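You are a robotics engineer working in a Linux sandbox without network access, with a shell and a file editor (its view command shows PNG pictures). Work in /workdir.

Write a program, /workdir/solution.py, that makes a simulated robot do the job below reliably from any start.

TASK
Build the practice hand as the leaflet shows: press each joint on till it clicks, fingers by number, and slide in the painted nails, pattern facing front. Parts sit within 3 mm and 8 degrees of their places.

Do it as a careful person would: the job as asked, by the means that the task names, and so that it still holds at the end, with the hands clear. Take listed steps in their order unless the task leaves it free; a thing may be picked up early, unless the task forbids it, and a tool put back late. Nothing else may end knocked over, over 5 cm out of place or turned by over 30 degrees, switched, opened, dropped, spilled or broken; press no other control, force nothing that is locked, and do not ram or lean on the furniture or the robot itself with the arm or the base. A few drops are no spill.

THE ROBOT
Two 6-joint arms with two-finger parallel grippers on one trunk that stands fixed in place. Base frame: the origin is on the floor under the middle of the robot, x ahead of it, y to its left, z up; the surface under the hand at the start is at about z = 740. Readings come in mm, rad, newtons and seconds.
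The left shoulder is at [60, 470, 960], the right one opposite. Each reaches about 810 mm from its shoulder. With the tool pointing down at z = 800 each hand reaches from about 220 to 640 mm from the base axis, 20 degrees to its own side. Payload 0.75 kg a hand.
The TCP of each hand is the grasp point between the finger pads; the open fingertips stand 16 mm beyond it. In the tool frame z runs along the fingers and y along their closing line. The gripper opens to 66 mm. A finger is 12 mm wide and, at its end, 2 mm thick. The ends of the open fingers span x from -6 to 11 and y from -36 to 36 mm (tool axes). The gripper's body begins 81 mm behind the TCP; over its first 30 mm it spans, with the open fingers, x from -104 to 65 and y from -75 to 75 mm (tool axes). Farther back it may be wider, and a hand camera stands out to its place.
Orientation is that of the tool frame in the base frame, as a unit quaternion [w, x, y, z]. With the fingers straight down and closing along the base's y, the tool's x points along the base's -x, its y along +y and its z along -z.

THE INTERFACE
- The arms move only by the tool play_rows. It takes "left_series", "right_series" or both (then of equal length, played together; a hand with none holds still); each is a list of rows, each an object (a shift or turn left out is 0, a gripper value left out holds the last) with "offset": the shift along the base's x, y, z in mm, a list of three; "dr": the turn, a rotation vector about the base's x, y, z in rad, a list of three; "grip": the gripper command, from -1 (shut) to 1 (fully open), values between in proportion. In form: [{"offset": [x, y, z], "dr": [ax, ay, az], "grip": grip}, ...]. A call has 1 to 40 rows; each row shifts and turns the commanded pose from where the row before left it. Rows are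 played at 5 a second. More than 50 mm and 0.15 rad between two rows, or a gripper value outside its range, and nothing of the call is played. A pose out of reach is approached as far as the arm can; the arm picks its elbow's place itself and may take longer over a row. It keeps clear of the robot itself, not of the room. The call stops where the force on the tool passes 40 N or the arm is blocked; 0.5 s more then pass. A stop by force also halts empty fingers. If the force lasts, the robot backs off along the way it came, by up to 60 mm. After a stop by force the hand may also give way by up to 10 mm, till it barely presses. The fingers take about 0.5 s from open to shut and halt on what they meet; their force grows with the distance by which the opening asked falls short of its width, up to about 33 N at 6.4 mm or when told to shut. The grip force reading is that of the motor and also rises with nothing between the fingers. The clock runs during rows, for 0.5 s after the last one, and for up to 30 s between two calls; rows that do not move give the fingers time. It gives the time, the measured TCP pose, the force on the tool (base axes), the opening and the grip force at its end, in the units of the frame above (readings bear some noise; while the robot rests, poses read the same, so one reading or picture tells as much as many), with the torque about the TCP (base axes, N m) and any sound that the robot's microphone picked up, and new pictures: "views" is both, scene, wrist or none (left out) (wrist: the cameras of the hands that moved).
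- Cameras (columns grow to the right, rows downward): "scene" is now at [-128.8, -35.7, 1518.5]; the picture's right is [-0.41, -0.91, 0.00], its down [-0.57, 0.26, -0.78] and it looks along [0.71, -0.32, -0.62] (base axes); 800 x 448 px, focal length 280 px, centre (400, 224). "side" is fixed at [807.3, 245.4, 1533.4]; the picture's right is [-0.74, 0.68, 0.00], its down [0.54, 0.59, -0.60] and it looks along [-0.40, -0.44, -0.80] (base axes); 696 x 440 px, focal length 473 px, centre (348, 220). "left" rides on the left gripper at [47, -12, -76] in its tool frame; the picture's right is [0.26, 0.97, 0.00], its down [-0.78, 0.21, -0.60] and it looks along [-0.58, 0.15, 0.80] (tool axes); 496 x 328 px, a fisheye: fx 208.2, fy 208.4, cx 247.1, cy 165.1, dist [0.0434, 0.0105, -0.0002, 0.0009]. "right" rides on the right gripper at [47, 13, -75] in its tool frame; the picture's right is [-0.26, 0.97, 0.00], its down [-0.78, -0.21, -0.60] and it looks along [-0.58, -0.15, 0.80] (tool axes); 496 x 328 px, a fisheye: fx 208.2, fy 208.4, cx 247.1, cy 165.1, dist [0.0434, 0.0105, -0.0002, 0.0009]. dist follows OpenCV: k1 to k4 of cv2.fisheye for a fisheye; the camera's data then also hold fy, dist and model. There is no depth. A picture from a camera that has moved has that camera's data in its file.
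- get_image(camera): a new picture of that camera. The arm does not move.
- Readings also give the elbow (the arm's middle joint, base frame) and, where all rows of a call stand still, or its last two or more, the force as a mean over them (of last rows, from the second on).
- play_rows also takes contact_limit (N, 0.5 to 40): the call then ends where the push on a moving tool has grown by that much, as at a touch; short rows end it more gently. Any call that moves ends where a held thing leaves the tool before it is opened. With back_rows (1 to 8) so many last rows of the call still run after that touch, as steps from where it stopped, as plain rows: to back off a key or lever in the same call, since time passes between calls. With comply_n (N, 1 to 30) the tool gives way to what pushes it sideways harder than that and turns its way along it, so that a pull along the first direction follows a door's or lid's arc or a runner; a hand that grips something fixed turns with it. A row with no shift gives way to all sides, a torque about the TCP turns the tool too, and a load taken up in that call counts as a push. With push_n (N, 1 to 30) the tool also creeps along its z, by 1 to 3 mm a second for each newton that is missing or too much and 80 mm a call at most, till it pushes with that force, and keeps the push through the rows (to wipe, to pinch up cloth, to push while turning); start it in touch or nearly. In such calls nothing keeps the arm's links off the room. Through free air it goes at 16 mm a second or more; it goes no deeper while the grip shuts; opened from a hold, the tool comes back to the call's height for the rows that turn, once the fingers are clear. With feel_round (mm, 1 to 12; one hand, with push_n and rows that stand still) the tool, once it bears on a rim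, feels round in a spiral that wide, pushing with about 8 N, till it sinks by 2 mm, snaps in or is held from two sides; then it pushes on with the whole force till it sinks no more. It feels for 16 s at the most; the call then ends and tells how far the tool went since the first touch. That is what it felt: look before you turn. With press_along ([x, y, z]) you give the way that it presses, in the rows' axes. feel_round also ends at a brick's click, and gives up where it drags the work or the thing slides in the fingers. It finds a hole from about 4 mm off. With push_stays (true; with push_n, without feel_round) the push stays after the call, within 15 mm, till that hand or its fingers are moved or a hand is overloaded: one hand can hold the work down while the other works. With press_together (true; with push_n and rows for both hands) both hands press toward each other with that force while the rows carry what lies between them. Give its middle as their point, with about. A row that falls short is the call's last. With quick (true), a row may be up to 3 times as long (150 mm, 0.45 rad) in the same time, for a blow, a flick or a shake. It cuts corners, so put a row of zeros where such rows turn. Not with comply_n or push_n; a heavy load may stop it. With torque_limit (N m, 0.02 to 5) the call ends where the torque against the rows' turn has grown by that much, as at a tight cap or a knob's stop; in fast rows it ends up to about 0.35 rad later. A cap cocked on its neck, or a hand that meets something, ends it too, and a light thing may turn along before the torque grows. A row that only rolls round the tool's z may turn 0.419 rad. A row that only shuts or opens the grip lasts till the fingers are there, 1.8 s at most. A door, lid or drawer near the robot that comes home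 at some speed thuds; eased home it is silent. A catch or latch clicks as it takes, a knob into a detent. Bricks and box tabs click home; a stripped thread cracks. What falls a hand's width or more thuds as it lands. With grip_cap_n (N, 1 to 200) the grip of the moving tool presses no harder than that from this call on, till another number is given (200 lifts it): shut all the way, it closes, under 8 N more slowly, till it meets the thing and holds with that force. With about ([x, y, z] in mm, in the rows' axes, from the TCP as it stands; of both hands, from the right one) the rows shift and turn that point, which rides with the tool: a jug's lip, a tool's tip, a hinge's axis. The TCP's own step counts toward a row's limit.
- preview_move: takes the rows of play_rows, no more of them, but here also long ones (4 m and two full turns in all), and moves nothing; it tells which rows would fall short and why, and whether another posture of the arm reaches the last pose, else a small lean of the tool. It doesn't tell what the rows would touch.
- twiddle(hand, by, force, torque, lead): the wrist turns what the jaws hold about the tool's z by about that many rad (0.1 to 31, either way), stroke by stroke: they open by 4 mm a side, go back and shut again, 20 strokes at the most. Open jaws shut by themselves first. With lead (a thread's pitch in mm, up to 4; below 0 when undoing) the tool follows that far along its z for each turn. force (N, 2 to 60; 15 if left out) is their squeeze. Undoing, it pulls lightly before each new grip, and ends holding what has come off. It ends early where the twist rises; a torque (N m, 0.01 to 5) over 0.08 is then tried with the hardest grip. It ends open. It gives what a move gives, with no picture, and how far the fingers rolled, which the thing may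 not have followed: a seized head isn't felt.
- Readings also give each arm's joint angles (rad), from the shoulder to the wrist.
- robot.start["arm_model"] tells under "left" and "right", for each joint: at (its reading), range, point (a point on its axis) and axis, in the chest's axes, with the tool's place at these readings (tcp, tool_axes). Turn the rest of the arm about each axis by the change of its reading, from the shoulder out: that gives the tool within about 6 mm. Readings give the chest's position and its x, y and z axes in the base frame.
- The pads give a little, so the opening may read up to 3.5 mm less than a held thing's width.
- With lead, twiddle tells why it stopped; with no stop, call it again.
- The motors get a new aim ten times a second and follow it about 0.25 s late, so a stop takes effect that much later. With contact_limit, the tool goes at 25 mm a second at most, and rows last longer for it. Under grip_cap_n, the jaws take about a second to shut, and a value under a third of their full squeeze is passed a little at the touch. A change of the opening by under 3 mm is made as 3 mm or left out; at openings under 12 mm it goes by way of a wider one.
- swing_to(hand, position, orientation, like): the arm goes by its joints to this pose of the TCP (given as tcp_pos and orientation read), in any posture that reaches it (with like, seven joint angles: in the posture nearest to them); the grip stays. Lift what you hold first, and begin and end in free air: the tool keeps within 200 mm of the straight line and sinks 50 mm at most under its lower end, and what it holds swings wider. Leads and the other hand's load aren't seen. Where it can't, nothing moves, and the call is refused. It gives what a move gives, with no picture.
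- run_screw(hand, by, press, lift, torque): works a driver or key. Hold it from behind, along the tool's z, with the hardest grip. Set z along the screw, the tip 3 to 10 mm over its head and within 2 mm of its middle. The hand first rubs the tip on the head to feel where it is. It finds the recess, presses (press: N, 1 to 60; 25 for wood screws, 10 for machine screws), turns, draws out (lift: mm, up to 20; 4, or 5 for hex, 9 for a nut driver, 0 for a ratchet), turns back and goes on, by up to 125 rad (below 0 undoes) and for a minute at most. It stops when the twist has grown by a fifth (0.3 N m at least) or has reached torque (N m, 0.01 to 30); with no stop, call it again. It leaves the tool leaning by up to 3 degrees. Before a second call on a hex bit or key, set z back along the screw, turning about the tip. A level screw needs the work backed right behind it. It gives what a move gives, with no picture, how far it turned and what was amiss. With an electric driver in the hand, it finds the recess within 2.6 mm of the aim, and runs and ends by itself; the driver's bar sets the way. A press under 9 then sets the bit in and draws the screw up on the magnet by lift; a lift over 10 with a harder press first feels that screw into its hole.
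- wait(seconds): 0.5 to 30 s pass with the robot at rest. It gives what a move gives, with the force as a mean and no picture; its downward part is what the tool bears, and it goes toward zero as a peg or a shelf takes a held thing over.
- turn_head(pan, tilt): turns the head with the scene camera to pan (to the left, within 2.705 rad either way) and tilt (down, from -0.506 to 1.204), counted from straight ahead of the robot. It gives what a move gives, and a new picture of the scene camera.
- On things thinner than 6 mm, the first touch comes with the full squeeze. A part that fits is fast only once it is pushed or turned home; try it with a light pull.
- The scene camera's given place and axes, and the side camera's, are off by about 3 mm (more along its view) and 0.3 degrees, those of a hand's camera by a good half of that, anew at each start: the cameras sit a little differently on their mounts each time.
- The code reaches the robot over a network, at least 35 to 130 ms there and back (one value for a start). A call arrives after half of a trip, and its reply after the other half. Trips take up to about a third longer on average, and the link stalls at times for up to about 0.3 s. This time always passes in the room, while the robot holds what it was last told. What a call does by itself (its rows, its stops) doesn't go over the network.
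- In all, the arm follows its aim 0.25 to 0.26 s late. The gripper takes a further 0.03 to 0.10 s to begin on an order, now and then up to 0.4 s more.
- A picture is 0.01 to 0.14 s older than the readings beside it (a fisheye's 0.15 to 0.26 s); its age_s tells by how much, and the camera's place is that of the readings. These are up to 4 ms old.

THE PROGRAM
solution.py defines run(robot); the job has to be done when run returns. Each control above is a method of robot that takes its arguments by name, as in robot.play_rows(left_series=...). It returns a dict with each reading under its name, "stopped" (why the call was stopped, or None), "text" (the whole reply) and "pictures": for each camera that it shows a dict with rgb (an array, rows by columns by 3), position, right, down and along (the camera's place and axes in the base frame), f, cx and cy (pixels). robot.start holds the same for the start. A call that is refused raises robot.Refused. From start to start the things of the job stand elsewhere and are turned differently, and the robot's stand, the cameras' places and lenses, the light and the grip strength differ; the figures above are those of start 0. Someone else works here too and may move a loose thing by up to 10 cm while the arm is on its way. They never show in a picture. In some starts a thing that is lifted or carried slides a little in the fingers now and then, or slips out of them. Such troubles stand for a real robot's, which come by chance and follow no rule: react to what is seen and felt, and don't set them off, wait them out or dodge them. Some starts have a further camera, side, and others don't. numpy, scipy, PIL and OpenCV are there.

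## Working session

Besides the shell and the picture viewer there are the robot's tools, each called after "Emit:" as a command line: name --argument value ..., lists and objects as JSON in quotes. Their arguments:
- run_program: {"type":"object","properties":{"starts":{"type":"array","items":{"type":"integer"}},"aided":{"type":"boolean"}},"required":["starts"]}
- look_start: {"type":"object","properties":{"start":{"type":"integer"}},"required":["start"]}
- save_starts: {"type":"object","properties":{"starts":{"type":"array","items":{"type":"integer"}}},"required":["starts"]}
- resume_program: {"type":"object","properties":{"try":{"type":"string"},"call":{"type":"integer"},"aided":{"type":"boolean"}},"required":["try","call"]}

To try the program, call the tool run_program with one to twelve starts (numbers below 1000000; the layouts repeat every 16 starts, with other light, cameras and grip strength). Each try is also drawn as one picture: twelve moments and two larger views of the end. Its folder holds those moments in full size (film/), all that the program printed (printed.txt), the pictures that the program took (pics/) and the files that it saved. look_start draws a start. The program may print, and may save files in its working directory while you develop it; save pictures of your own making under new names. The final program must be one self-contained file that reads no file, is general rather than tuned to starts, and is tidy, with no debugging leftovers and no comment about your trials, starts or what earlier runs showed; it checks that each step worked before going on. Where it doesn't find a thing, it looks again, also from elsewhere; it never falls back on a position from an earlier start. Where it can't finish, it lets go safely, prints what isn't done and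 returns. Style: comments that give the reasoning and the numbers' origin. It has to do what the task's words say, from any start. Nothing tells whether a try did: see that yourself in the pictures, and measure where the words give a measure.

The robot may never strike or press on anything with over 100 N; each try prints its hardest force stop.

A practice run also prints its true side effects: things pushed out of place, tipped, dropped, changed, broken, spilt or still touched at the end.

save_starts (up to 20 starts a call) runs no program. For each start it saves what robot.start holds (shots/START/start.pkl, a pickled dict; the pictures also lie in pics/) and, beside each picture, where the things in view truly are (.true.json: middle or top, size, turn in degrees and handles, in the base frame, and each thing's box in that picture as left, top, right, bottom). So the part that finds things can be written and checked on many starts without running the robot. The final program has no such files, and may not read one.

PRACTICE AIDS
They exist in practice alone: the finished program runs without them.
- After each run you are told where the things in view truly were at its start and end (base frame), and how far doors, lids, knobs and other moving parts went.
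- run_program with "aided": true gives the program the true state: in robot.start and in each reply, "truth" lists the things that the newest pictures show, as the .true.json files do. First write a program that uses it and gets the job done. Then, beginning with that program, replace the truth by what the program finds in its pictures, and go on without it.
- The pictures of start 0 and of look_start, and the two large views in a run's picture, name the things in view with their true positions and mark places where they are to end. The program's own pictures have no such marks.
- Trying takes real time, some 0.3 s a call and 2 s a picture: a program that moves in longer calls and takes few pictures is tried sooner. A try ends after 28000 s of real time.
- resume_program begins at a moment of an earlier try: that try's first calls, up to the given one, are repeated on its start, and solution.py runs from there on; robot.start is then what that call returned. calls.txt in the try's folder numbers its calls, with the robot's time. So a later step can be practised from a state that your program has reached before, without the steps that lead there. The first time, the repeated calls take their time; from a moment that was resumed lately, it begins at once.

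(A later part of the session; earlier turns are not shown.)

```bash
cd /workdir; cat src/f_parts.py
```

```text
# ---------------------------------------------------------------- parts and their grasps

PAD_MIDDLE = 3.5    # of the pointed pads, along the tool's x
JAW_ROOM = 9.       # the jaws open by so much more than a part's width
# pose: of the tool in the part's axes; risk: the cost of holding the part so; pressing: that of pressing it on so;
# makeshift: above 0, the cost of a grasp in which a lying part may turn, good only for moving it;
# pinch: 1 where the ends of the jaws are to rest on the ground.
GRASP = np.dtype([('pose', float, (4, 4))] + [(name, float) for name in (
    'width', 'opening', 'risk', 'pressing', 'makeshift', 'pinch')])
TILTS = (0, 15, 30, 37, 45, 52, 60, 75, 90, 105, 120, 135)
AROUND = np.arange(0, 360, 15)


def grasp_family(width, azimuths, tilts, heights, depths, x=0., risk=0.):
    """Grasps across a part's axis; depth is how far along the jaws the axis lies.

    Pressing wants the camera on the low side, where it sees the joint, and a deep, low, steep grip.
    """
    azimuth, tilt, roll, height, depth = grid(azimuths, tilts, (0, 180), heights, depths)
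    grasps = np.zeros(len(tilt), GRASP)
    grasps['pose'] = shift(x, 0, height) @ leaning(azimuth, tilt, roll) @ shift(-PAD_MIDDLE, 0, -depth)
    cost = ((tilt - 25) / 40) ** 2 + roll * tilt / 3000 + (depth - min(depths)) / 8 + (height - min(heights)) / 40
    grasps['pressing'] = np.where(tilt <= 80, cost, np.inf)
    grasps['width'], grasps['opening'], grasps['risk'] = width, min(width + JAW_ROOM, OPEN), risk
    return grasps


def makeshift_grasps(part):
    """Grasps from above with the very ends of the jaws, to get a lying finger or tip out of a tight place."""
    across = grid((0, -15, 15, -30, 30, -45, 45), np.linspace(7, part.trunk - 7, 4), (0,))
    by_ends = grid((-70, 70, 90), (part.length / 2,), (-4, 0, 4))
    askew, along, aside = np.hstack([across, by_ends])
    k, flip, pitch, lean, room = grid(np.arange(len(askew)), (0, 180), np.arange(-60, 61, 10), (0, -12, 12), (JAW_ROOM, 5))
    askew, along, aside = rad(askew[k]), along[k], aside[k]
    pose = part.world()
    heading = np.arctan2(pose[Y, Z], pose[X, Z])
    tools = (shift(*(pose[:3, 3] + np.outer(along, pose[:3, Z])).T) @ turn(Z, heading + askew + rad(flip))
             @ turn(X, rad(lean)) @ shift(x=aside) @ leaning(0, pitch) @ shift(-PAD_MIDDLE, 0, -13))
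    sine, cosine = np.abs(np.sin(askew)), np.cos(askew) + 1e-3
    grasps = np.zeros(len(k), GRASP)
    grasps['pose'], grasps['pressing'] = inv(pose) @ tools, np.inf
    grasps['width'] = np.round(np.minimum((18 + 10 * sine) / cosine, part.length * sine + 18 * cosine))
    grasps['opening'] = grasps['width'] + room
    grasps['makeshift'] = (0.1 + sine + np.abs(aside) / 8 + (JAW_ROOM - room) / 4 + np.abs(lean) / 40
                           + np.abs(along - part.trunk / 2) / 40 + (pitch / 100) ** 2)
    return grasps[grasps['opening'] <= OPEN]


def pinches():
    """Grasps of a fallen nail by its edges or, just to move it, by its ends.

    It is only 2 mm high, so both jaws have to touch the ground; their ends are 12 mm wide.
    """
    face, spin, pitch = grid((-90, 90), (0, 90, 180, 270), (-32, -25, -18, -10, 0, 10, 18, 25, 32))
    by_ends = spin % 180 == 0
    grasps = np.zeros(len(face), GRASP)
    grasps['pose'] = (shift(z=np.where(by_ends, 19, 29)) @ turn(X, rad(face)) @ turn(Z, rad(spin)) @ shift(z=-0.9)
                      @ leaning(0, pitch) @ shift(-PAD_MIDDLE - 6 * np.sign(pitch), 0, -16))
    camera_high, downward = grasps['pose'][:, Z, X] > 0, -grasps['pose'][:, Z, Z]    # once the nail is upright
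    grasps['pressing'] = np.where(downward > 0.15, 1.5 * camera_high + 1 - downward, np.inf)
    grasps['width'], grasps['pinch'], grasps['risk'] = np.where(by_ends, 38, 12), 1, 1.5 + (pitch / 25) ** 4 / 2
    grasps['opening'] = grasps['width'] + JAW_ROOM
    return grasps


def shapes_of(kind, number):
    if kind in ('finger', 'nail'):
        return {'finger': finger_shapes, 'nail': nail_shapes}[kind](number)
    return {'cuff': cuff_shapes, 'palm': palm_shapes, 'tip': tip_shapes}[kind]()


@functools.lru_cache(None)
def grasps_of(kind, length):
    if kind == 'cuff':
        families = [grasp_family(41.3, (0, 180), TILTS, (13,), (8,)),
                    grasp_family(57.1, (90, 270), TILTS, (13,), (8,), risk=0.4)]
    elif kind == 'palm':
        families = [grasp_family(27.5, (0, 180), TILTS[:7], (68,), (4,), x, risk=abs(x) / 20) for x in (-25, 0, 25)]
    elif kind == 'nail':
        families = [grasp_family(2, (0, 180), TILTS[:8] + (68,), (32,), (10,)), pinches()]
    else:
        families = [grasp_family(18.3, AROUND, TILTS, (14, 20) if length < 40 else (14, 22, length - 18), (5, 11))]
    grasps = np.concatenate(families)
    if kind == 'tip':    # it is squarish, and may roll toward its flats unseen as the jaws shut
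        off_flats = np.abs(2 * grasps['pose'][:, X, Y] * grasps['pose'][:, Y, Y])
        grasps['pressing'] += 2.5 * off_flats
        grasps['risk'] += 0.4 * off_flats
    if kind == 'palm':    # the only part that is large enough to reach the hand or its camera
        hand = np.vstack([hand_points(OPEN)[1], (47, 0, -70)])
        solids = Frame(None, None, palm_shapes()).solids
        room = [min(solid.distance(apply(pose, hand)).min() for solid in solids) for pose in grasps['pose']]
        grasps = grasps[np.array(room) > 10]
    return grasps


class Part(Frame):
    """A part of the kit, wherever it is."""

    def __init__(self, kind, number=0):
        super().__init__(np.eye(4), None, shapes_of(kind, number))
        self.kind, self.number = kind, number
        self.name = kind + (' %d' % number if number else '')
        self.paint = {'cuff': 'green', 'nail': COLOUR.get(number)}.get(kind, 'skin')
        self.round = kind in ('finger', 'tip')
        self.length = max(solid.points[:, Z].max() for solid in self.solids)
        self.trunk = self.length - PEG_HEIGHT * (kind in ('finger', 'palm'))
        self.grasps = grasps_of(kind, self.length)
        self.grasp = None     # the one it is held by
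        self.shunned = []     # poses of the tool, in its axes, that have failed
        self.made_for = 0     # the finger that a tip has been felt to belong to
        self.refused = []     # the fingers that it has not fitted
        self.fetched = False
        self.troubles = 0     # since it was last taken
        self.last_seen = None

    def middle(self):
        return apply(self.world(), (0, 0, self.trunk / 2))

    def lying(self):
        return abs(self.world()[Z, Z]) < 0.7

    def settle(self):
        """A fallen nail's roll is hard to see; it is taken to have none, and to lie flat unless it is clearly propped up."""
        if self.kind == 'nail' and self.lying():
            across, front, along = self.pose[Z, :3]
            middle = shift(z=self.trunk / 2)
            flat = middle @ turn(X, np.arctan(along / front) * (abs(along) < 0.08)) @ inv(middle)
            self.pose = self.pose @ turn(Z, -np.arctan(across / front)) @ flat

    def in_jaws(self, pose):
        """What is known of its pose in the jaws: it can't move across them, and a flat nail can only swing."""
        askew = 1.2 if self.kind == 'nail' and not self.grasp['pinch'] else 4
        rolling = np.diag([0, 0, 0, 0, 0, rad(6) ** 2 * self.round])
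        return np.linalg.inv(np.linalg.inv(spread((1.5, 0.5, 1.5), (askew, 5, askew), pose)) + rolling)

    def revise_grasp(self):
        """If it has turned or slid in the jaws, that is its grasp from now on."""
        off = untwist(self.pose @ self.grasp['pose'][0])
        if norm(off[:3]) > 4 or norm(off[3:]) > rad(8):
            self.grasp['pose'], self.home = inv(self.pose), self.pose
            self.grasp['pressing'] += norm(off[:3]) / 5 + 3 * norm(off[3:]) if norm(off[3:]) < 0.5 else np.inf

    def rests(self):
        """How it can rest on a level top at the origin: standing, face down and face up."""
        lying = turn(X, np.pi / 2) @ shift(z=-self.trunk / 2)
        height = max(solid.points[:, Y].max() for solid in self.solids)
        return [np.eye(4), shift(z=height) @ lying, shift(z=height) @ turn(Y, np.pi) @ lying]

    def lookalikes(self):
        """Turns about its middle after which it looks much the same."""
        middle = shift(z=self.trunk / 2)
        turns = [turn(axis, np.pi) for axis in (Z, X, Y)]
        if self.round:
            turns += list(turn(Z, rad([-135, -90, -50, -25, 25, 50, 90, 135])))
        return [middle @ some @ inv(middle) for some in turns]


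def grips(arm, part, grasp):
    """Whether the shut jaws are as far apart as they would be with the part between them."""
    if grasp['makeshift'][0]:
        return arm.width > 12
    return max(0.3, grasp['width'][0] - 4) < arm.width < grasp['width'][0] + 4


# ---------------------------------------------------------------- choosing grasps

REGRASP = 2.5    # the cost of putting a part down and taking it anew


def holding_cost(arm, places, grasps, relief, coarse=False):
    """For each pose of a part and each grasp, the cost of taking or leaving it there: by joints and room."""
    upward = np.einsum('pi,gij->pgj', places[:, Z, :3], grasps['pose'][:, :3, :3])    # in the tool's axes
    unfit = (np.abs(places[:, Z, Z, None]) > 0.7) & (grasps['makeshift'] > 0)
    # Slanting jaws would tip a standing part, and past 17 degrees the lower one can't get under a lying one.
    place, grasp = np.nonzero((np.abs(upward[..., Y]) < 0.3) & (upward[..., Z] < -0.15) & ~unfit)
    costs = np.full(upward.shape[:2], np.inf)
    if len(place):
        tools = shift(z=2.5 * grasps['pinch'][grasp]) @ places[place] @ grasps['pose'][grasp]
        left = spare(arm.joints_for(tools))
        if not coarse:
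            left = np.minimum(left, spare(arm.joints_for(shift(z=45) @ tools)) + 0.05)
        for opening in np.unique(grasps['opening']):
            these = (left > 0) & (grasps['opening'][grasp] == opening)
            costs[place[these], grasp[these]] = (1.5 * np.clip(1 - left[these] / 0.25, 0, 1) ** 2
                                                 + relief.cost(tools[these], opening, coarse))
    return costs + 8 * upward[..., Y] ** 2 + grasps['risk']


def pressing_cost(arm, seat, grasps, relief):
    """The same for pressing a part on; a nearly straight elbow moves in jerks, and at such a wrist the force readings go wild."""
    costs = grasps['pressing'].copy()
    some = np.isfinite(costs)
    if some.any():
        q = arm.joints_for(seat @ grasps['pose'][some])
        costs[some] += (holding_cost(arm, seat[None], grasps[some], relief)[0]
                        + 2 * np.clip(1.1 - q[:, 2], 0, 1) + 4 * np.clip(0.6 - q[:, 4], 0, 1))
    return costs


def taking_cost(arms, part, grasps, relief):
    """For each arm and grasp, the cost of taking a part where it is."""
    costs = np.array([holding_cost(arm, part.world()[None], grasps, relief)[0] for arm in arms]) + grasps['makeshift']
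    if not part.lying():
        costs[:, grasps['pinch'] > 0] = np.inf
    for pose in part.shunned:
        off = untwist(inv(pose) @ grasps['pose'])
        costs += 1.5 * ((norm(off[:, :3], axis=1) < 20) & (norm(off[:, 3:], axis=1) < 0.35))
    return costs


def tightness(arms, part, relief):
    """The cost of the easiest way to get hold of a part."""
    cost = taking_cost(arms, part, part.grasps, relief).min()
    if cost > 1 and part.round and part.lying():
        cost = min(cost, taking_cost(arms, part, makeshift_grasps(part), relief).min())
    return cost


class Plan:
    """The cheapest way to bring a part to its seat, by way of the given resting poses if need be.

    Unless it is due, the part is only brought as far as the first of these.
    """

    def __init__(self, arms, part, seat, rests, relief, due=True):
        self.arms, self.part, self.seat, self.rests, self.relief, self.due = arms, part, seat, rests, relief, due
        self.pressing = np.array([pressing_cost(arm, seat, part.grasps, relief) for arm in arms])

    def resting_cost(self, arm, rests, grasps, coarse=False):
        costs = holding_cost(arm, shift(z=2) @ rests, grasps, self.relief, coarse)
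        if self.part.kind == 'nail':    # it has to be fitted into its upright rests
            for k in np.nonzero(rests[:, Z, Z] > 0.7)[0]:
                costs[k] = pressing_cost(arm, rests[k], grasps, self.relief)
        return costs

    def by_rests(self):
        """The cost from each resting pose on, and from each grasp by way of one; with up to three regrasps."""
        resting = np.array([self.resting_cost(arm, self.rests, self.part.grasps, True) for arm in self.arms])
        onward = np.inf
        taking = np.where((self.rests[:, Z, Z, None] > 0.7) & (self.part.grasps['pinch'] > 0), np.inf, resting)
        for _ in range(3):
            values = REGRASP + (taking + np.minimum(self.pressing, onward)[:, None]).min((0, 2))
            onward = (resting + values[:, None]).min(1, initial=np.inf)
        return values, onward

    def first_grasp(self):
        """Cost, arm and grasp for taking the part where it is."""
        grasps = self.part.grasps
        taking = taking_cost(self.arms, self.part, grasps, self.relief)
        total = taking + (self.pressing if self.due else np.inf)
        if total.min() > REGRASP + 0.5:
            total = np.minimum(total, taking + self.by_rests[1])
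        if total.min() > 2 * REGRASP + 1 and self.part.round and self.part.lying():
            makeshift = makeshift_grasps(self.part)
            taking = taking_cost(self.arms, self.part, makeshift, self.relief)
            grasps, total = np.r_[grasps, makeshift], np.c_[total, taking + 2 * REGRASP + 1]
        arm, grasp = np.unravel_index(total.argmin(), total.shape)
        return total.min(), self.arms[arm], grasps[grasp:grasp + 1].copy()

    def destination(self, arm, grasp):
        """Where to bring the part as it lies in the jaws: the seat, a resting pose or nowhere."""
        direct = pressing_cost(arm, self.seat, grasp, self.relief)[0] if self.due else np.inf
        if direct <= REGRASP + self.pressing.min() + 1 < np.inf:
            return self.seat
        rests, values = self.rests, np.minimum(self.by_rests[0], 50)
        total = self.resting_cost(arm, rests, grasp)[:, 0] + values
        if self.part.round and not np.isfinite(total).any():    # as a last resort it is laid down rolled to one side
            lying, rolls = np.abs(rests[:, Z, Z]) < 0.7, turn(Z, rad(np.arange(15, 180, 15)))
            rests, values = (rests[lying, None] @ rolls).reshape(-1, 4, 4), np.repeat(values[lying], len(rolls))
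            total = self.resting_cost(arm, rests, grasp)[:, 0] + values + 5 - 2 * np.abs(rests[:, Z, Y])
        least = total.min(initial=np.inf)
        if np.isfinite(min(direct, least)):
            return self.seat if direct <= least else rests[total.argmin()]
```

```bash
cd /workdir; cat src/g_finding.py
```

```text
# ---------------------------------------------------------------- finding things

TABLE = 740.    # from the robot's description
# log(R / G) and log(B / G) of the coloured things, against white; measured in the hands' pictures.
HUES = {'skin': (0.21, -0.17), 'green': (-0.2, -0.12), 'orange': (0.55, -0.25), 'blue': (-0.3, 0.19),
        'pink': (0.4, 0.2), 'purple': (0.22, 0.52), 'board': (-0.1, 0.08)}


def find_board(view, board, stand):
    """Places the board where its four sides and its stand are darker inside than outside; tells if it fits there."""
    pitch = 5.
    x, y = grid(np.arange(150, 900, pitch), np.arange(-700, 700, pitch))
    pixels = view.pixels(np.c_[x, y, np.full(len(x), TABLE + BOARD_THICKNESS)]).astype(np.float32).reshape(150, -1, 2)
    light = np.log(10 + cv2.remap(view.image.mean(2), pixels, None, cv2.INTER_LINEAR, borderMode=cv2.BORDER_REPLICATE))
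    u, v = grid(*[np.arange(-70, 71) * pitch] * 2)
    in_reach = (np.abs(x - 500) < 200) & (np.abs(y) < 300)    # of both hands
    best = (-np.inf,)
    for yaw in rad(np.arange(-130, -49, 2.5)):
        along, across, _ = apply(turn(Z, -yaw), np.c_[u, v, 0 * u]).T
        rims = [(np.hypot(u, v) - 58, True)] + [rim for sign in (1, -1) for rim in (
            (sign * along - 300, np.abs(across) < 105), (sign * across - 105, np.abs(along) < 300))]
        score = 0
        for outside, span in rims:
            light_band, dark_band = (span & (np.abs(outside - middle) < 8) for middle in (8, -8))
            kernel = light_band / light_band.sum() - dark_band / dark_band.sum()
            score += np.minimum(cv2.filter2D(light, -1, kernel.reshape(141, 141)), 0.3).ravel() * in_reach
        best = max(best, (score.max(), x[score.argmax()], y[score.argmax()], yaw))
    board.pose = shift(best[1], best[2], TABLE + BOARD_THICKNESS) @ turn(Z, best[3])
    return Fit([view], [board, stand], {board: sliding(10, 5)}, (4, 3, 2)).share() > 0.55


class Sight(View):
    """A view that is kept to find things in: its camera and the jaws stay where they were."""
    STRIDE = 2    # px between the rays that tell what is hidden

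    def __init__(self, view, fixtures, jaws, casts):
        vars(self).update(vars(view))
        self.frame = Frame(view.frame.world())
        self.fixtures = self.bodies = fixtures + [Frame(jaw.world(), None, jaw.shapes) for jaw in jaws]
        self.size = self.image[::self.STRIDE, ::self.STRIDE].shape[:2]
        pixels = self.STRIDE * np.stack(grid(*map(np.arange, self.size))[::-1], 1).astype(float)
        self.beams = self.rays(pixels)
        self.depth, paint, _ = self.cast(self.beams)
        self.depth[~self.inside(pixels) | self.grown(paint == INK['robot'], 3)] = 0
        # The board's own colour tells the cast of light and camera; casts holds that of its first pictures.
        logs = np.log(cv2.GaussianBlur(self.image, (0, 0), 0.8) + 2)
        self.hue = (logs[..., [0, 2]] - logs[..., [1]]).reshape(-1, 2)
        on_board = self.hue.reshape(self.image.shape[:2] + (2,))[::self.STRIDE, ::self.STRIDE].reshape(-1, 2)
        on_board = on_board[(paint == INK['board']) & (self.depth > 0)]
        if len(casts) < 5 and len(on_board) > 300:
            casts.append(np.median(on_board, axis=0) - HUES['board'])
        self.hue -= np.median(casts, axis=0) if casts else 0

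    def grown(self, mask, by):
        return cv2.dilate(np.uint8(mask).reshape(self.size), np.ones((2 * by + 1,) * 2)).ravel() > 0

    def covered(self, bodies):
        return self.grown(self.cast(self.beams, bodies)[2] >= 0, 1)

    def sample(self, points):
        """For points in space: the hue seen there, the ray's number and a weight, which is 0 where hidden."""
        local = apply(inv(self.frame.world()), points)
        distance = norm(local, axis=1)
        column, row = np.clip(np.round(self.project(local)), 0, np.array(self.image.shape[1::-1]) - 1).astype(int).T
        beam = row // self.STRIDE * self.size[1] + column // self.STRIDE
        weight = (self.depth[beam] > distance - 3) * (local[:, Z] > 0) * np.minimum(self.focal[0] / distance, 1)
        return self.hue[row * self.image.shape[1] + column], beam, weight.astype(np.float32)


def shows(hues, paint):
    """Whether each hue is that of a paint; shade deepens it, and gloss and blur pale it."""
    share = (hues @ [1, 1j]) / complex(*HUES[paint])
    return (np.abs(np.angle(share)) < 0.42) & (np.abs(share) > 0.55) & (np.abs(share) < 1.9)


def ground(board, places):
    """The height of board or table at some places."""
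    local = apply(inv(board.world()), np.c_[places, np.zeros(len(places))])
    return TABLE + BOARD_THICKNESS * (np.abs(local[:, :2]) < (300, 105)).all(1)


def clutter(sights, board, parts):
    """The height of what else stands on the table, for the cells of a relief.

    A column rises as long as it looks coloured from most sides, or isn't seen at all.
    """
    places = Relief.places().reshape(Relief.SIZE + (2,))[2::5, 2::5]
    size, places = places.shape[:2], places.reshape(-1, 2)
    hidden = [sight.covered(parts) for sight in sights]
    tops = np.full(len(places), TABLE)
    rising = np.nonzero(ground(board, places) == TABLE)[0]
    for z in TABLE + np.arange(5, 115, 10):
        votes = np.zeros(len(rising))
        for sight, mask in zip(sights, hidden):
            hues, beam, weight = sight.sample(np.c_[places[rising], np.full(len(rising), z)])
            votes += weight * np.where(mask[beam], -0.01, (norm(hues, axis=1) > 0.16) - 0.6)
        rising = rising[votes >= 0]
        tops[rising] = z + 15
    tops = cv2.morphologyEx(tops.reshape(size), cv2.MORPH_OPEN, np.ones((2, 2)))
    return np.kron(cv2.dilate(tops, np.ones((3, 3))), np.ones((5, 5)))


def nails_in_rack(sights, board):
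    """The number of the nail in each slot, by colour; the one without a colour is the thumb's."""
    x, z = grid((-3, 0, 3), (18, 24, 30))
    votes = np.zeros((len(RACK_SLOTS), 6))
    for sight, (k, slot) in itertools.product(sights, enumerate(RACK_SLOTS)):
        hues, _, weight = sight.sample(apply(board.world(), np.c_[x, 0 * x, z] + slot))
        votes[k, 2:] += [weight @ shows(hues, COLOUR[n]) for n in (2, 3, 4, 5)]
    return max(itertools.permutations(COLOUR), key=lambda order: votes[range(5), order].sum())


def leeway(pose, mm, degrees, propped):
    """What is known of a resting part; a lying one may be propped up on something by so many mm."""
    if abs(pose[Z, Z]) > 0.7:
        return spread((mm, mm, 0.5), (1, 1, degrees), pose)
    return spread((mm, mm, propped), degrees, pose)


def holder_under(board, place):
    """The pose of the keyed holder that is at a place, if there is one."""
    return next((pose for pose in board.world() @ shift(*np.transpose(HOLDERS)) if norm(pose[:3, 3] - place) < 5), None)


def fit_guess(views, part, pose, prior, reaches=(6, 4, 3, 2), search=0):
    """Fits a part from a guess. The camera of a kept sight may be a millimetre off, which mustn't count against it."""
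    part.pose = pose
    cameras = {view.frame: view.frame.pose for view in views if isinstance(view, Sight)}
    fit = Fit(views, [part], {part: prior, **dict.fromkeys(cameras, spread(0.7, 0.01))}, reaches, search)
    for camera, was in cameras.items():
        camera.pose = was
    return fit


class Search:
    """Looks for loose parts of one paint: first where all sights agree on its colour, then by their outlines."""
    CELL, YAWS = 2., rad(np.arange(0, 360, 10))
    LEVELS, SWELL = (8., 24., 40.), 0    # heights over the ground at which colours are compared; mm added to a part
    DEMANDS = 0.7, 0.55                  # labels and pegs break up the paint, so less is asked in the end

    def __init__(self, sights, board, stand, known, paint):
        self.sights, self.board, self.known, self.paint = sights, board, list(known), paint
        axes = np.arange(230, 800, self.CELL), np.arange(-520, 420, self.CELL)    # the table within reach
        self.size, self.places = tuple(map(len, axes)), np.stack(grid(*axes), 1)
        self.ground = self.heights(stand)
        points = np.vstack([np.c_[self.places, self.ground + level] for level in self.LEVELS])
        self.samples = [self.sample(sight, points) for sight in sights]
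        self.spent = np.zeros(len(points), bool)
        self.explain(self.known)

    def heights(self, stand):
        return ground(self.board, self.places) + 17 * (norm(self.places - stand.world()[:2, 3], axis=1) < 55)

    def sample(self, sight, points):
        hues, beam, weight = sight.sample(points)
        return shows(hues, self.paint), beam, weight

    def explain(self, parts):
        """What these parts cover in the pictures says nothing about others."""
        for sight, (_, beam, weight) in zip(self.sights, self.samples):
            weight[sight.covered(parts)[beam]] = 0

    def stencil(self, part, pose):
        """The cells that a resting part fills, level by level."""
        steps = np.arange(-(part.length // 4 + 22), part.length // 4 + 23) * self.CELL
        z, x, y = grid(self.LEVELS, steps, steps)
        points = apply(inv(pose), np.c_[x, y, z])
        filled = np.zeros(len(points), bool)
        for solid in part.solids:
            near = np.nonzero(norm(points - solid.middle, axis=1) < solid.radius)[0]
            filled[near] |= (solid.distance(points[near]) < self.SWELL) & (solid.paint == part.solids[0].paint)
        return filled.reshape(len(self.LEVELS), len(steps), -1).astype(np.float32)

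    def guesses(self, stencils, demand):
        """Parts and poses whose stencils fit the best spot about equally well.

        A cell counts for a part where more than the share demand of the sights shows the paint.
        """
        agreed = sum(weight * (shown - demand) for shown, _, weight in self.samples) / (
            sum(weight for _, _, weight in self.samples) + 0.5)
        agreed = np.where(self.spent, -0.3, agreed).astype(np.float32).reshape((-1,) + self.size)
        scores = np.array([sum(cv2.filter2D(layer, -1, cells, borderType=cv2.BORDER_CONSTANT)
                               for layer, cells in zip(agreed, stencil) if cells.any()).ravel() / np.sqrt(stencil.sum())
                           for _, _, _, stencil in stencils])
        spot = self.places[scores.max(0).argmax()]
        near = np.nonzero(norm(self.places - spot, axis=1) < 12)[0]
        scores, best = scores[:, near], {}
        for (part, rest, yaw, _), row in zip(stencils, scores):
            if row.max() > max(0.8, 0.75 * scores.max(), best.get((part, rest), (0,))[0]):
                best[part, rest] = row.max(), near[row.argmax()], yaw
        return spot, [(part, rest, cell, yaw) for (part, rest), (_, cell, yaw) in best.items()]

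    def poses(self, part, rest, cell, yaw):
        """A blob doesn't tell which way round a part is, unless it stands on a keyed holder."""
        at = shift(*self.places[cell], self.ground[cell])
        if rest:
            return [at @ turn(Z, yaw + half) @ pose for half in (0, np.pi) for pose in part.rests()[1:]]
        if not part.round:
            return [at @ turn(Z, yaw + half) for half in (0, np.pi)]
        holder = holder_under(self.board, at[:3, 3])
        return at @ turn(Z, self.YAWS[::4]) if holder is None else [holder]

    def judge(self, part, pose):
        """Fits a guess to the nearest sights; its merit is the outline that is found less that which isn't."""
        part.parent, part.pose = None, pose
        for sight in self.sights:
            sight.bodies = sight.fixtures + self.known + [part]
        clear = [-sight.sample(part.middle()[None] + 3 * UP)[2][0] for sight in self.sights]
        sights = [self.sights[k] for k in np.argsort(clear)[:7]]
        degrees = 8 if holder_under(self.board, pose[:3, 3]) is None else 2
        fit = fit_guess(sights, part, pose, leeway(pose, 3, degrees, 1.5), (5, 3, 2))
        return fit.merit(), fit.share(), part.pose

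    def find(self, wanted):
        """Gives poses to the wanted parts that it finds and returns these."""
        wanted, found = list(wanted), []
        stencils = {part.name: [(rest, yaw, self.stencil(part, turn(Z, yaw) @ part.rests()[rest])) for rest in (0, 1)
                                for yaw in self.YAWS[:36 if part.kind == 'palm' else 18 if rest or not part.round else 1]]
                    for part in {part.name: part for part in wanted}.values()}
        for demand in np.repeat(self.DEMANDS, (len(wanted) + 1, 4)):
            if not wanted:
                break
            spot, guesses = self.guesses([(part, *entry) for part in {part.name: part for part in wanted}.values()
                                          for entry in stencils[part.name]], demand)
            if not guesses:
                continue
            judged = sorted(((*self.judge(part, pose), part) for part, *guess in guesses
                             for pose in self.poses(part, *guess)), key=lambda entry: -entry[0])
            merit, share, pose, part = judged[0]
            if part.round and abs(pose[Z, Z]) < 0.7:    # it may lie rolled to one side, though it seldom does
                judged += [(*self.judge(part, pose @ turn(Z, roll)), part) for roll in rad([-135, -90, -45, 45, 90, 135])]
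                _, share, pose, part = max(judged, key=lambda entry: entry[0] + 15 * abs(entry[2][Z, Y]))
            self.told(spot, sorted(judged, key=lambda entry: -entry[0] - 15 * abs(entry[2][Z, Y])))
            if share > 0.55:
                part.pose = pose
                wanted.remove(part)
                found.append(part)
                self.known.append(part)
                self.explain([part])
            self.spent |= np.tile(norm(self.places - spot, axis=1) < (10 if share > 0.35 else 30), len(self.LEVELS))
        return found

    def told(self, spot, judged): pass    # DEV


class NailSearch(Search):
    """The same for a nail: it lies flat, perhaps on the rack, unless it has dropped into a slot."""
    LEVELS, SWELL, DEMANDS = (1.,), 1., (0.45, 0.25)    # pattern and gloss hide much of its colour

    def off_rack(self):
        local = apply(inv(self.board.world()), np.c_[self.places, np.zeros(len(self.places))])
        return (np.abs(local[:, :2] - (190, 63)) - (97, 10)).max(1)

    def heights(self, stand):
        return super().heights(stand) + 11.6 * (self.off_rack() < 0)

    def sample(self, sight, points):
        if self.paint in HUES:
            return super().sample(sight, points)
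        # The thumb's nail has no colour, but it is lighter than anything round it except the rack.
        hues, beam, weight = sight.sample(points)
        light = np.uint8(sight.image[::sight.STRIDE, ::sight.STRIDE].mean(2))
        lighter = (light > 1.08 * cv2.medianBlur(light, 21)).ravel()[beam]
        return lighter & (norm(hues, axis=1) < 0.12) & (self.off_rack() > 4), beam, weight

    def find(self, wanted):
        (nail,), last = wanted, wanted[0].pose
        slots = [self.board.pose @ shift(*slot) for slot in RACK_SLOTS] + [
            part.world() @ POCKET for part in self.known if part.kind == 'tip' and part.parent]
        for slot in slots:
            if norm(slot[:3, 3] - last[:3, 3]) < 35:
                merit, share, _ = self.judge(nail, slot @ turn(Z, np.pi * (slot[:3, Y] @ last[:3, Y] < 0)))
                if share > 0.6 and merit > 20:
                    return wanted
        for solid in nail.solids:    # lying, the grey one catches the light
            solid.paint = INK[nail.paint.replace('grey', 'white')]
        if self.paint not in HUES:    # much else is light, and it can't have got far
            self.spent |= norm(self.places - last[:2, 3], axis=1) > 180
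        found = super().find(wanted)
        nail.pose = nail.pose if found else last
        return found
```

```bash
cd /workdir; cat src/h_bench.py src/i_scout.py
```

```text
# ---------------------------------------------------------------- what is on the bench

def note(*things):    # DEV
    print(' ', *[t if isinstance(t, str) else np.round(np.array(t) * ([1, 1, 1, 57.3, 57.3, 57.3] if np.size(t) == 6 else 1), 1) for t in things])    # DEV


def describe(M):    # DEV
    z = M[:3, 2]    # DEV
    return 'az%d t%d%s%s' % (np.degrees(np.arctan2(z[1], z[0])), np.degrees(np.arccos(np.clip(-z[2], -1, 1))) + .5, 'H' if M[2, 0] > 0.05 else '', 's' if abs(M[2, 1]) > .1 else '')    # DEV


FOUND = 0.55    # a thing is where it is thought to be if this share of its outline lies on edges


class Bench:
    """The arms, the kit and what else stands near it, as far as they have been seen."""

    def __init__(self, robot):
        self.robot = robot
        self.arms = [Arm(robot, hand) for hand in SIDE]
        self.board = Frame(np.eye(4), None, board_shapes())
        self.stand = Frame(np.eye(4), self.board, stand_shapes())
        self.parts = []
        self.missing = [Part('cuff'), Part('palm')] + [part for n in COLOUR for part in (
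            Part('finger', n), Part('tip'), Part('nail', n))]
        self.clutter = TABLE + 110    # till it has been seen, the table is taken to be as high as the palm
        self.board_found = False
        self.lay_floor()

    def lay_floor(self):
        """The heights of everything but the kit."""
        places = Relief.places()
        floor = np.maximum(ground(self.board, places), np.ravel(self.clutter))
        floor[places[:, X] < 175] = 893          # the robot's own platform
        floor[np.abs(places[:, Y]) > 590] = 1500    # the hands stay within the robot's width
        if self.board_found:
            # The leaflet leans back somewhere behind the board; there is room there only about the parts that were found.
            aside, behind, _ = apply(inv(self.board.pose), np.c_[places, floor]).T
            foot = 150.
            for x, y, _ in (apply(inv(self.board.pose), part.middle()) for part in self.parts):
                foot = np.maximum(foot, y + 24 - 0.15 * np.abs(aside - x))
            floor = np.maximum(floor, TABLE + 2.5 * (behind - foot))
        self.floor = floor.reshape(Relief.SIZE)

    def held(self, arm):
        return next((part for part in self.parts if part.parent is arm.tool), None)

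    def loose(self):
        return [part for part in self.parts if part.parent is None]

    def assembly(self):
        """The stand and what is fast on it; cuff and nails have too much play to tell its pose."""
        return [self.stand] + [part for part in self.parts if self.stand in part.chain() and part.kind not in ('cuff', 'nail')]

    def landmarks(self):
        return [self.board] + self.assembly()

    def other(self, arm):
        return self.arms[arm is self.arms[0]]

    def lose(self, part):
        part.attach(None)
        part.home, part.last_seen = None, part.middle()
        self.parts.remove(part)
        self.missing.append(part)

    def relief(self, without=(), arm=None, further=()):
        """All there is but for some parts; with one of the arms and further bodies if these are given."""
        bodies = [body for body in [self.board, self.stand] + self.parts if body not in without and self.board_found]
        return Relief(self.floor, [apply(body.world(), body.cloud(1.2)) for body in bodies + list(further)]
                      + ([arm_cloud(arm)] if arm else []))

    def view(self, arm):
        return View(arm.picture(), arm.camera, [self.board, self.stand] + self.parts + arm.jaws + self.other(arm).jaws)

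    def sight(self, view, casts):
        return Sight(view, [self.board, self.stand], [jaw for arm in self.arms for jaw in arm.jaws], casts)

    def stand_may_slide(self, mm):
        """The stand is round, so pictures tell little of its turn till the palm is on."""
        return sliding(mm, mm if self.assembly()[1:] else mm / 15)

    def fit_tool(self, arm, view, stand_within):
        known = len(arm.sightings)
        if known:
            free = {arm.tool: spread(6, 2) if known < 6 else spread(1.5, 0.5), self.stand: self.stand_may_slide(stand_within)}
            return Fit([view], self.landmarks(), free, *(((8, 5, 3, 2), 16) if known < 6 else ((6, 4, 3, 2), 0)))
        # Before its first picture the wrist may be some 4 degrees off, more than one fit can find.
        fits = []
        for roll, spin in ((0, 0), (1, 0), (-1, 0), (0, 1), (0, -1), (1, -1), (-1, 1)):
            arm.tool.pose = arm.pose_at(arm.q + [0, 0, 0, 0.07 * roll, 0, 0.07 * spin])
            fits.append((Fit([view], self.landmarks(), {arm.tool: spread(12, 4)}, (10, 6, 4, 2), 30), arm.tool.pose))
            if fits[-1][0].share() > 0.8:
                break
        fit, arm.tool.pose = max(fits, key=lambda pair: pair[0].hits.sum())
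        return fit

    def follow_stand(self, view):
        """Looks for a stand that has slid farther than a fit reaches; tells if it was found."""
        before, found = self.stand.pose, []
        for x, y in sorted(zip(*grid(*[np.arange(-100, 101, 25)] * 2)), key=lambda offset: norm(offset)):
            self.stand.pose = before @ shift(x, y)
            fit = Fit([view], self.assembly(), {self.stand: sliding(15, 10)}, (8, 5, 3, 2), 20)
            if fit.share() > FOUND and fit.hits.sum() > 40:
                found.append((fit.merit(), self.stand.pose))
                if fit.share() > 0.7:
                    break
        self.stand.pose = max(found, key=lambda pair: pair[0])[1] if found else before
        return bool(found)

    def look(self, arm, stand_within=0.5):
        """Takes a picture and fits the tool's pose to it, and that of the stand, which may have slid."""
        view, tool, stand = self.view(arm), arm.tool.pose, self.stand.pose
        fit = self.fit_tool(arm, view, stand_within)
        if len(arm.sightings) >= 6 and fit.hits[1:].sum() < 0.4 * fit.tried[1:].sum() - 15:
            arm.tool.pose, self.stand.pose = tool, stand
            note('stand?', fit.hits, fit.tried)    # DEV
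            fit = self.fit_tool(arm, view, 3 if self.follow_stand(view) else stand_within)
        self.seen(arm, view, fit, tool)    # DEV
        if fit.share() > 0.5:
            arm.learn(fit.information(arm.tool))
        else:
            arm.tool.pose = tool
        return view

    def locate(self, views, part, prior, search=0, turns=()):
        """Fits a part to views, also after each of some turns in its own axes; it stays as it was unless it is found."""
        before, home, fits = part.pose, part.home, []

        def attempt(pose, back):
            part.home = None if fits else home
            fit = fit_guess(views, part, pose, prior(pose), search=search)
            # The farther a guess has turned, the more clearly it has to be better.
            turned = min(1, norm(untwist(inv(before) @ part.pose)[3:]) / (np.pi / 2))
            fits.append((fit.merit() - turned * (10 + 0.2 * fit.tried.sum()) - 2 * bool(fits), fit, part.pose, back))
            return max(fits, key=lambda entry: entry[0])[1:]

        fit, pose, back = attempt(before, None)
        hidden = fit.tried.sum() < 25    # too little of it is in view to doubt it
        for some in () if hidden else turns:
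            fit, pose, back = attempt(before @ some, inv(some))
        if back is not None:    # that guess may only have had more luck in finding the place
            fit, pose, _ = attempt(pose @ back, None)
        found = fit.share() >= FOUND
        part.pose = pose    # DEV
        self.located(views, part, fits, fit, before)    # DEV
        part.pose = pose if found else before
        part.home = pose if found and home is not None and fit is not fits[0][1] else home
        return found or hidden

    def locate_resting(self, view, part, earlier=()):
        """Which way round the part is, is judged with earlier sights of it; where it is, by the view alone."""
        def prior(pose):
            if not part.round or holder_under(self.board, pose[:3, 3]) is not None:
                return leeway(pose, 2, 3 if part.round else 5, 0.4)
            return leeway(pose, 2, 8 if abs(pose[Z, Z]) < 0.7 else 20, 0.4)

        turns = part.lookalikes() if part.round else ()
        if earlier and turns:
            for sight in earlier:
                sight.bodies = sight.fixtures + self.parts
            self.locate([view, *earlier], part, prior, 12, turns)
        found = self.locate([view], part, prior, 12, () if earlier else turns)
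        part.settle()
        return found

    def locate_load(self, views, part, doubt=False):
        """Fits how the part lies in the jaws; it may have slid along them, swung between them or been set square."""
        if self.locate(views, part, part.in_jaws, 0, part.lookalikes() if doubt and part.round else ()):
            return True
        turns = list(turn(Y, rad([-45, -30, -15, 15, 30, 45])))
        if part.grasp['makeshift']:
            turns += list(turn(Z, rad([-45, -30, -15, 15, 30, 45])))
        pads = inv(part.pose) @ shift(PAD_MIDDLE, 0, 12 if part.grasp['makeshift'] else 8)
        return self.locate(views, part, lambda pose: spread((5, 0.5, 5), (4, 10, 6), pose), 24, pads @ turns @ inv(pads))

    def check_loose(self, sight):
        """Gives up the loose parts whose colour is missing where they should be in plain view."""
        for part in self.loose():
            if part.kind != 'nail':
                points = apply(part.world(), part.solids[0].cloud(8) * 0.6 + 0.4 * part.solids[0].middle)
                hues, _, weight = sight.sample(points)
                owner = sight.cast(unit(apply(inv(sight.frame.world()), points)), self.parts)[2]
                plain = (weight > 0.6) & (owner == self.parts.index(part))
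                if plain.mean() > 0.6 and shows(hues[plain], part.paint).mean() < 0.15:
                    note('gone', part.name, part.middle())    # DEV
                    self.lose(part)

    def seen(self, *a): pass    # DEV
    def located(self, *a): pass    # DEV
    def checkpoint(self, *a): pass    # DEV


# ---------------------------------------------------------------- moving about and searching

PARKED = np.array([0., -0.55, 2.1, 0., 1.4, 0.])    # folded, straight ahead of the shoulder
# Views of the board: a point of it, then azimuth, tilt and roll of the tool. They
# differ in every joint, so that they also calibrate the arms.
TOUR = {'right': ((120, -25, 0, 5, 0), (70, -15, 30, 25, 0), (250, -90, -45, -10, 0), (200, 0, 70, 20, 0),
                  (210, 105, -10, 5, 0), (150, 15, 0, 25, 0), (290, 0, -70, 10, 0), (150, -25, 0, 0, 150),
                  (10, -45, 0, 28, 0)),
        'left': ((-110, -25, 0, 8, 0), (-70, -15, 20, 25, 0), (-150, -25, -55, 10, 0), (-110, -25, 60, 25, 0),
                 (-50, 15, -10, 33, 0), (-130, -60, 0, 5, 140), (0, -15, 20, 38, 0))}
# The same for the table round the board.
OUTSKIRTS = {'right': ((40, -190, 0, -5, 0), (60, -170, 60, 10, 0), (200, -190, -30, -15, 0), (380, -100, -40, -10, 0),
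                       (350, -150, 20, -10, 0), (70, 110, 20, 30, 0), (130, 130, -10, 25, 0)),
             'left': ((-40, -190, 0, -5, 0), (-60, -170, 60, 10, 0), (-200, -190, -30, -15, 0), (-300, -60, -30, -5, 0),
                      (-70, 110, 20, 30, 0), (-170, 120, -10, 25, 0))}


def aimed(arm, point, distance, azimuth, tilt, roll=0):
    """Poses of the tool in which its camera has a point in the part of the picture that is free of the jaws."""
    sight = unit(np.array([-0.3, -0.12 * SIDE[arm.hand], 0.95]))
    camera = arm.mount[:3, 3] + np.multiply.outer(distance, sight)
    return shift(*point) @ leaning(azimuth, tilt, roll) @ shift(*-camera.T)


class Scout(Bench):
    """Moves the hands through free air and finds the kit with their cameras."""

    def go(self, arm, pose, at_least=0.):
        """Goes to over a pose, as near to it as is safe without a look."""
        held = self.held(arm)
        load = apply(held.pose, held.cloud(4)) if held else np.zeros((0, 3))
        up, across = way_to(arm, pose, self.relief([held], self.other(arm)), load, at_least)
        if held or arm.width > OPEN - 5:
            arm.follow(up + across)
        else:
            arm.follow(up)
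            arm.follow(across or [arm.q], opening=OPEN)

    def park(self, arm):
        """If the other hand is over this one, it has to go first; if both are caught, this one backs out."""
        for _ in range(3):
            for some in (arm, self.other(arm)):
                if np.abs(arm.q - PARKED).max() < 0.2:
                    return
                try:
                    self.go(some, some.pose_at(PARKED))
                except NoWay:
                    if some is not arm:
                        arm.glide(arm.tool.pose @ shift(z=-25))
        raise NoWay('the %s hand finds no way out' % arm.hand)

    def travel(self, arm, pose, at_least=0.):
        """The other arm first gets out of the way."""
        self.park(self.other(arm))
        self.go(arm, pose, at_least)

    def watch(self, arm, point):
        """Brings the other hand's camera to where it sees a point at right angles to this one's."""
        watcher = self.other(arm)
        azimuth, tilt, distance = grid(np.arange(-90, 91, 15), (10, 22, 35, 48, 60, 72), (140, 160, 185, 220, 260, 300))
        tools = aimed(watcher, point, distance, azimuth, tilt)
        sights = unit(point - apply_each(tools, watcher.mount[:3, 3]))
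        costs = (np.where(spare(watcher.joints_for(tools)) > 0, distance / 60, np.inf) + 2 * np.abs(sights[:, Z] + 0.1)
                 + 4 * (sights @ unit(point - arm.camera.world()[:3, 3])) ** 2)
        relief = self.relief(arm=arm)
        for k in np.argsort(costs)[:np.isfinite(costs).sum()]:
            if relief.gaps(tools[k:k + 1], np.vstack(hand_points(OPEN)), [22])[0, 0] > 14:
                note('watch', describe(tools[k]), distance[k])    # DEV
                return self.go(watcher, tools[k])
        raise Trouble('there is no place to watch from')

    def sight_of(self, arm, point, azimuth, tilt, roll=0, distance=230):
        """Looks at a point from about the given side, counted from the shoulder's; None if the hand can't."""
        side, ahead = SIDE[arm.hand], np.degrees(np.arctan2(*(point - shoulder(arm.hand))[1::-1]))
        aside, steeper, farther = grid(np.arange(-30, 31, 15), np.arange(-20, 41, 5), (0, -30, 40))
        tools = aimed(arm, point, distance + farther, ahead + side * azimuth + aside, tilt + steeper, side * roll)
        costs = np.abs(aside) / 15 + np.abs(steeper) / 7 + np.abs(farther) / 25
        clear = self.relief().gaps(tools, np.vstack(hand_points(OPEN, True)), [13])[0] > 15
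        costs[~clear | (spare(arm.joints_for(tools)) < 0.1)] = np.inf
        for k in np.argsort(costs)[:min(3, np.isfinite(costs).sum())]:
            try:
                self.travel(arm, tools[k])
            except NoWay:
                continue
            return self.sight(self.look(arm, 2), arm.casts)

    def tour(self, stops):
        sights = [self.sight_of(arm, apply(self.board.pose, (x, y, 0)), *angles)
                  for arm in self.arms for x, y, *angles in stops[arm.hand]]
        return [sight for sight in sights if sight]

    def circle(self, point):
        """Sights of the table round a point from four sides."""
        point = np.r_[point[:2], TABLE + 15]
        arms = sorted(self.arms, key=lambda arm: norm(point - shoulder(arm.hand)))
        second = arms[1] if norm(point - shoulder(arms[1].hand)) < 720 else arms[0]
        sights = [self.sight_of(arm, point, *angles) for arm, angles in (
            (arms[0], (-50, 5)), (arms[0], (0, 25)), (arms[0], (60, 15)), (second, (15, 5)))]
        return [sight for sight in sights if sight]

    def examine(self, nail):
        """Tells which way round a fallen nail lies.

        Its pattern shows through, so only the curve of its ends tells its front; that takes close, slanting looks.
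        """
        arm = min(self.arms, key=lambda arm: norm(nail.middle() - shoulder(arm.hand)))
        sights = [self.sight_of(arm, nail.middle(), azimuth, 28, 0, 140) for azimuth in (-70, -20, 30, 80)]
        sights, guess, fits = [sight for sight in sights if sight], nail.pose, []
        for sight in sights:
            sight.bodies = sight.fixtures + self.parts
        for some in [np.eye(4)] + nail.lookalikes():
            fit = fit_guess(sights, nail, guess @ some, leeway(guess @ some, 3, 8, 2))
            if fit.share() > FOUND:
                fits.append((np.minimum(np.square(fit.misses), 1).mean(), nail.pose))
        note('examine', len(sights), *['%.2f' % fit[0] ** .5 for fit in fits])    # DEV
        nail.pose = min(fits, key=lambda pair: pair[0])[1] if fits else guess
        nail.settle()

    def find_missing(self, sights):
        """Large parts first, as they may hide the others."""
        for sight in sights:
            self.check_loose(sight)
        for names in [('cuff',), ('palm',), ('finger', 'tip')] + [('nail %d' % n,) for n in COLOUR]:
            wanted = [part for part in self.missing if part.name.startswith(names)]
            if wanted and sights:
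                method = NailSearch if wanted[0].kind == 'nail' else Search
                for part in method(sights, self.board, self.stand, self.parts, wanted[0].paint).find(wanted):
                    note('found', part.name, part.middle(), 'lying' * int(part.lying()))    # DEV
                    self.missing.remove(part)
                    self.parts.append(part)
                    if part.last_seen is not None and norm(part.middle() - part.last_seen) > 15:
                        part.shunned = []
                    if part.kind == 'nail' and part.lying():
                        self.examine(part)
        self.lay_floor()

    def search(self):
        """Looks for the missing parts where they were last seen, then all over the board, then round it."""
        sights = []
        for part in list(self.missing):
            if part in self.missing and part.last_seen is not None:
                sights += self.circle(part.last_seen)
                self.find_missing(sights)
        for stops in (TOUR, OUTSKIRTS):
            if self.missing:
                sights += self.tour(stops)
                self.find_missing(sights)
        for part in self.missing:
            part.last_seen = None

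    def survey(self):
        """Finds the board with the head's camera, then the kit and the clutter with those of the hands."""
        for arm in self.arms:
            self.park(arm)
        for pan, tilt in ((-0.1, 0.75), (-0.4, 0.65), (0.2, 0.85)):
            picture = self.robot.turn_head(pan=pan, tilt=tilt)['pictures']['scene']
            view = View(picture, Frame(camera_pose(picture)), [self.board, self.stand])
            self.board_found = find_board(view, self.board, self.stand)
            if self.board_found:
                break
        else:
            raise Trouble('the board was not found')
        self.lay_floor()
        sights = self.tour(TOUR)
        if min(len(arm.sightings) for arm in self.arms) < 4:
            raise Trouble("the hands' cameras don't make out the board")
        for sight in sights:    # the first pictures gain from what later ones showed of the stand
            Fit([sight], [self.board, self.stand], {sight.frame: spread(1.5, 0.5)}, (4, 3, 2))
        for number, slot in zip(nails_in_rack(sights, self.board), RACK_SLOTS):
            nail = next(part for part in self.missing if part.name == 'nail %d' % number)
            nail.pose = self.board.pose @ shift(*slot)
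            self.missing.remove(nail)
            self.parts.append(nail)
        self.find_missing(sights)
        if self.missing:
            sights += self.tour(OUTSKIRTS)
            self.find_missing(sights)
        self.clutter = clutter([self.sight(view, [])] + sights, self.board, self.parts)
        self.lay_floor()
```

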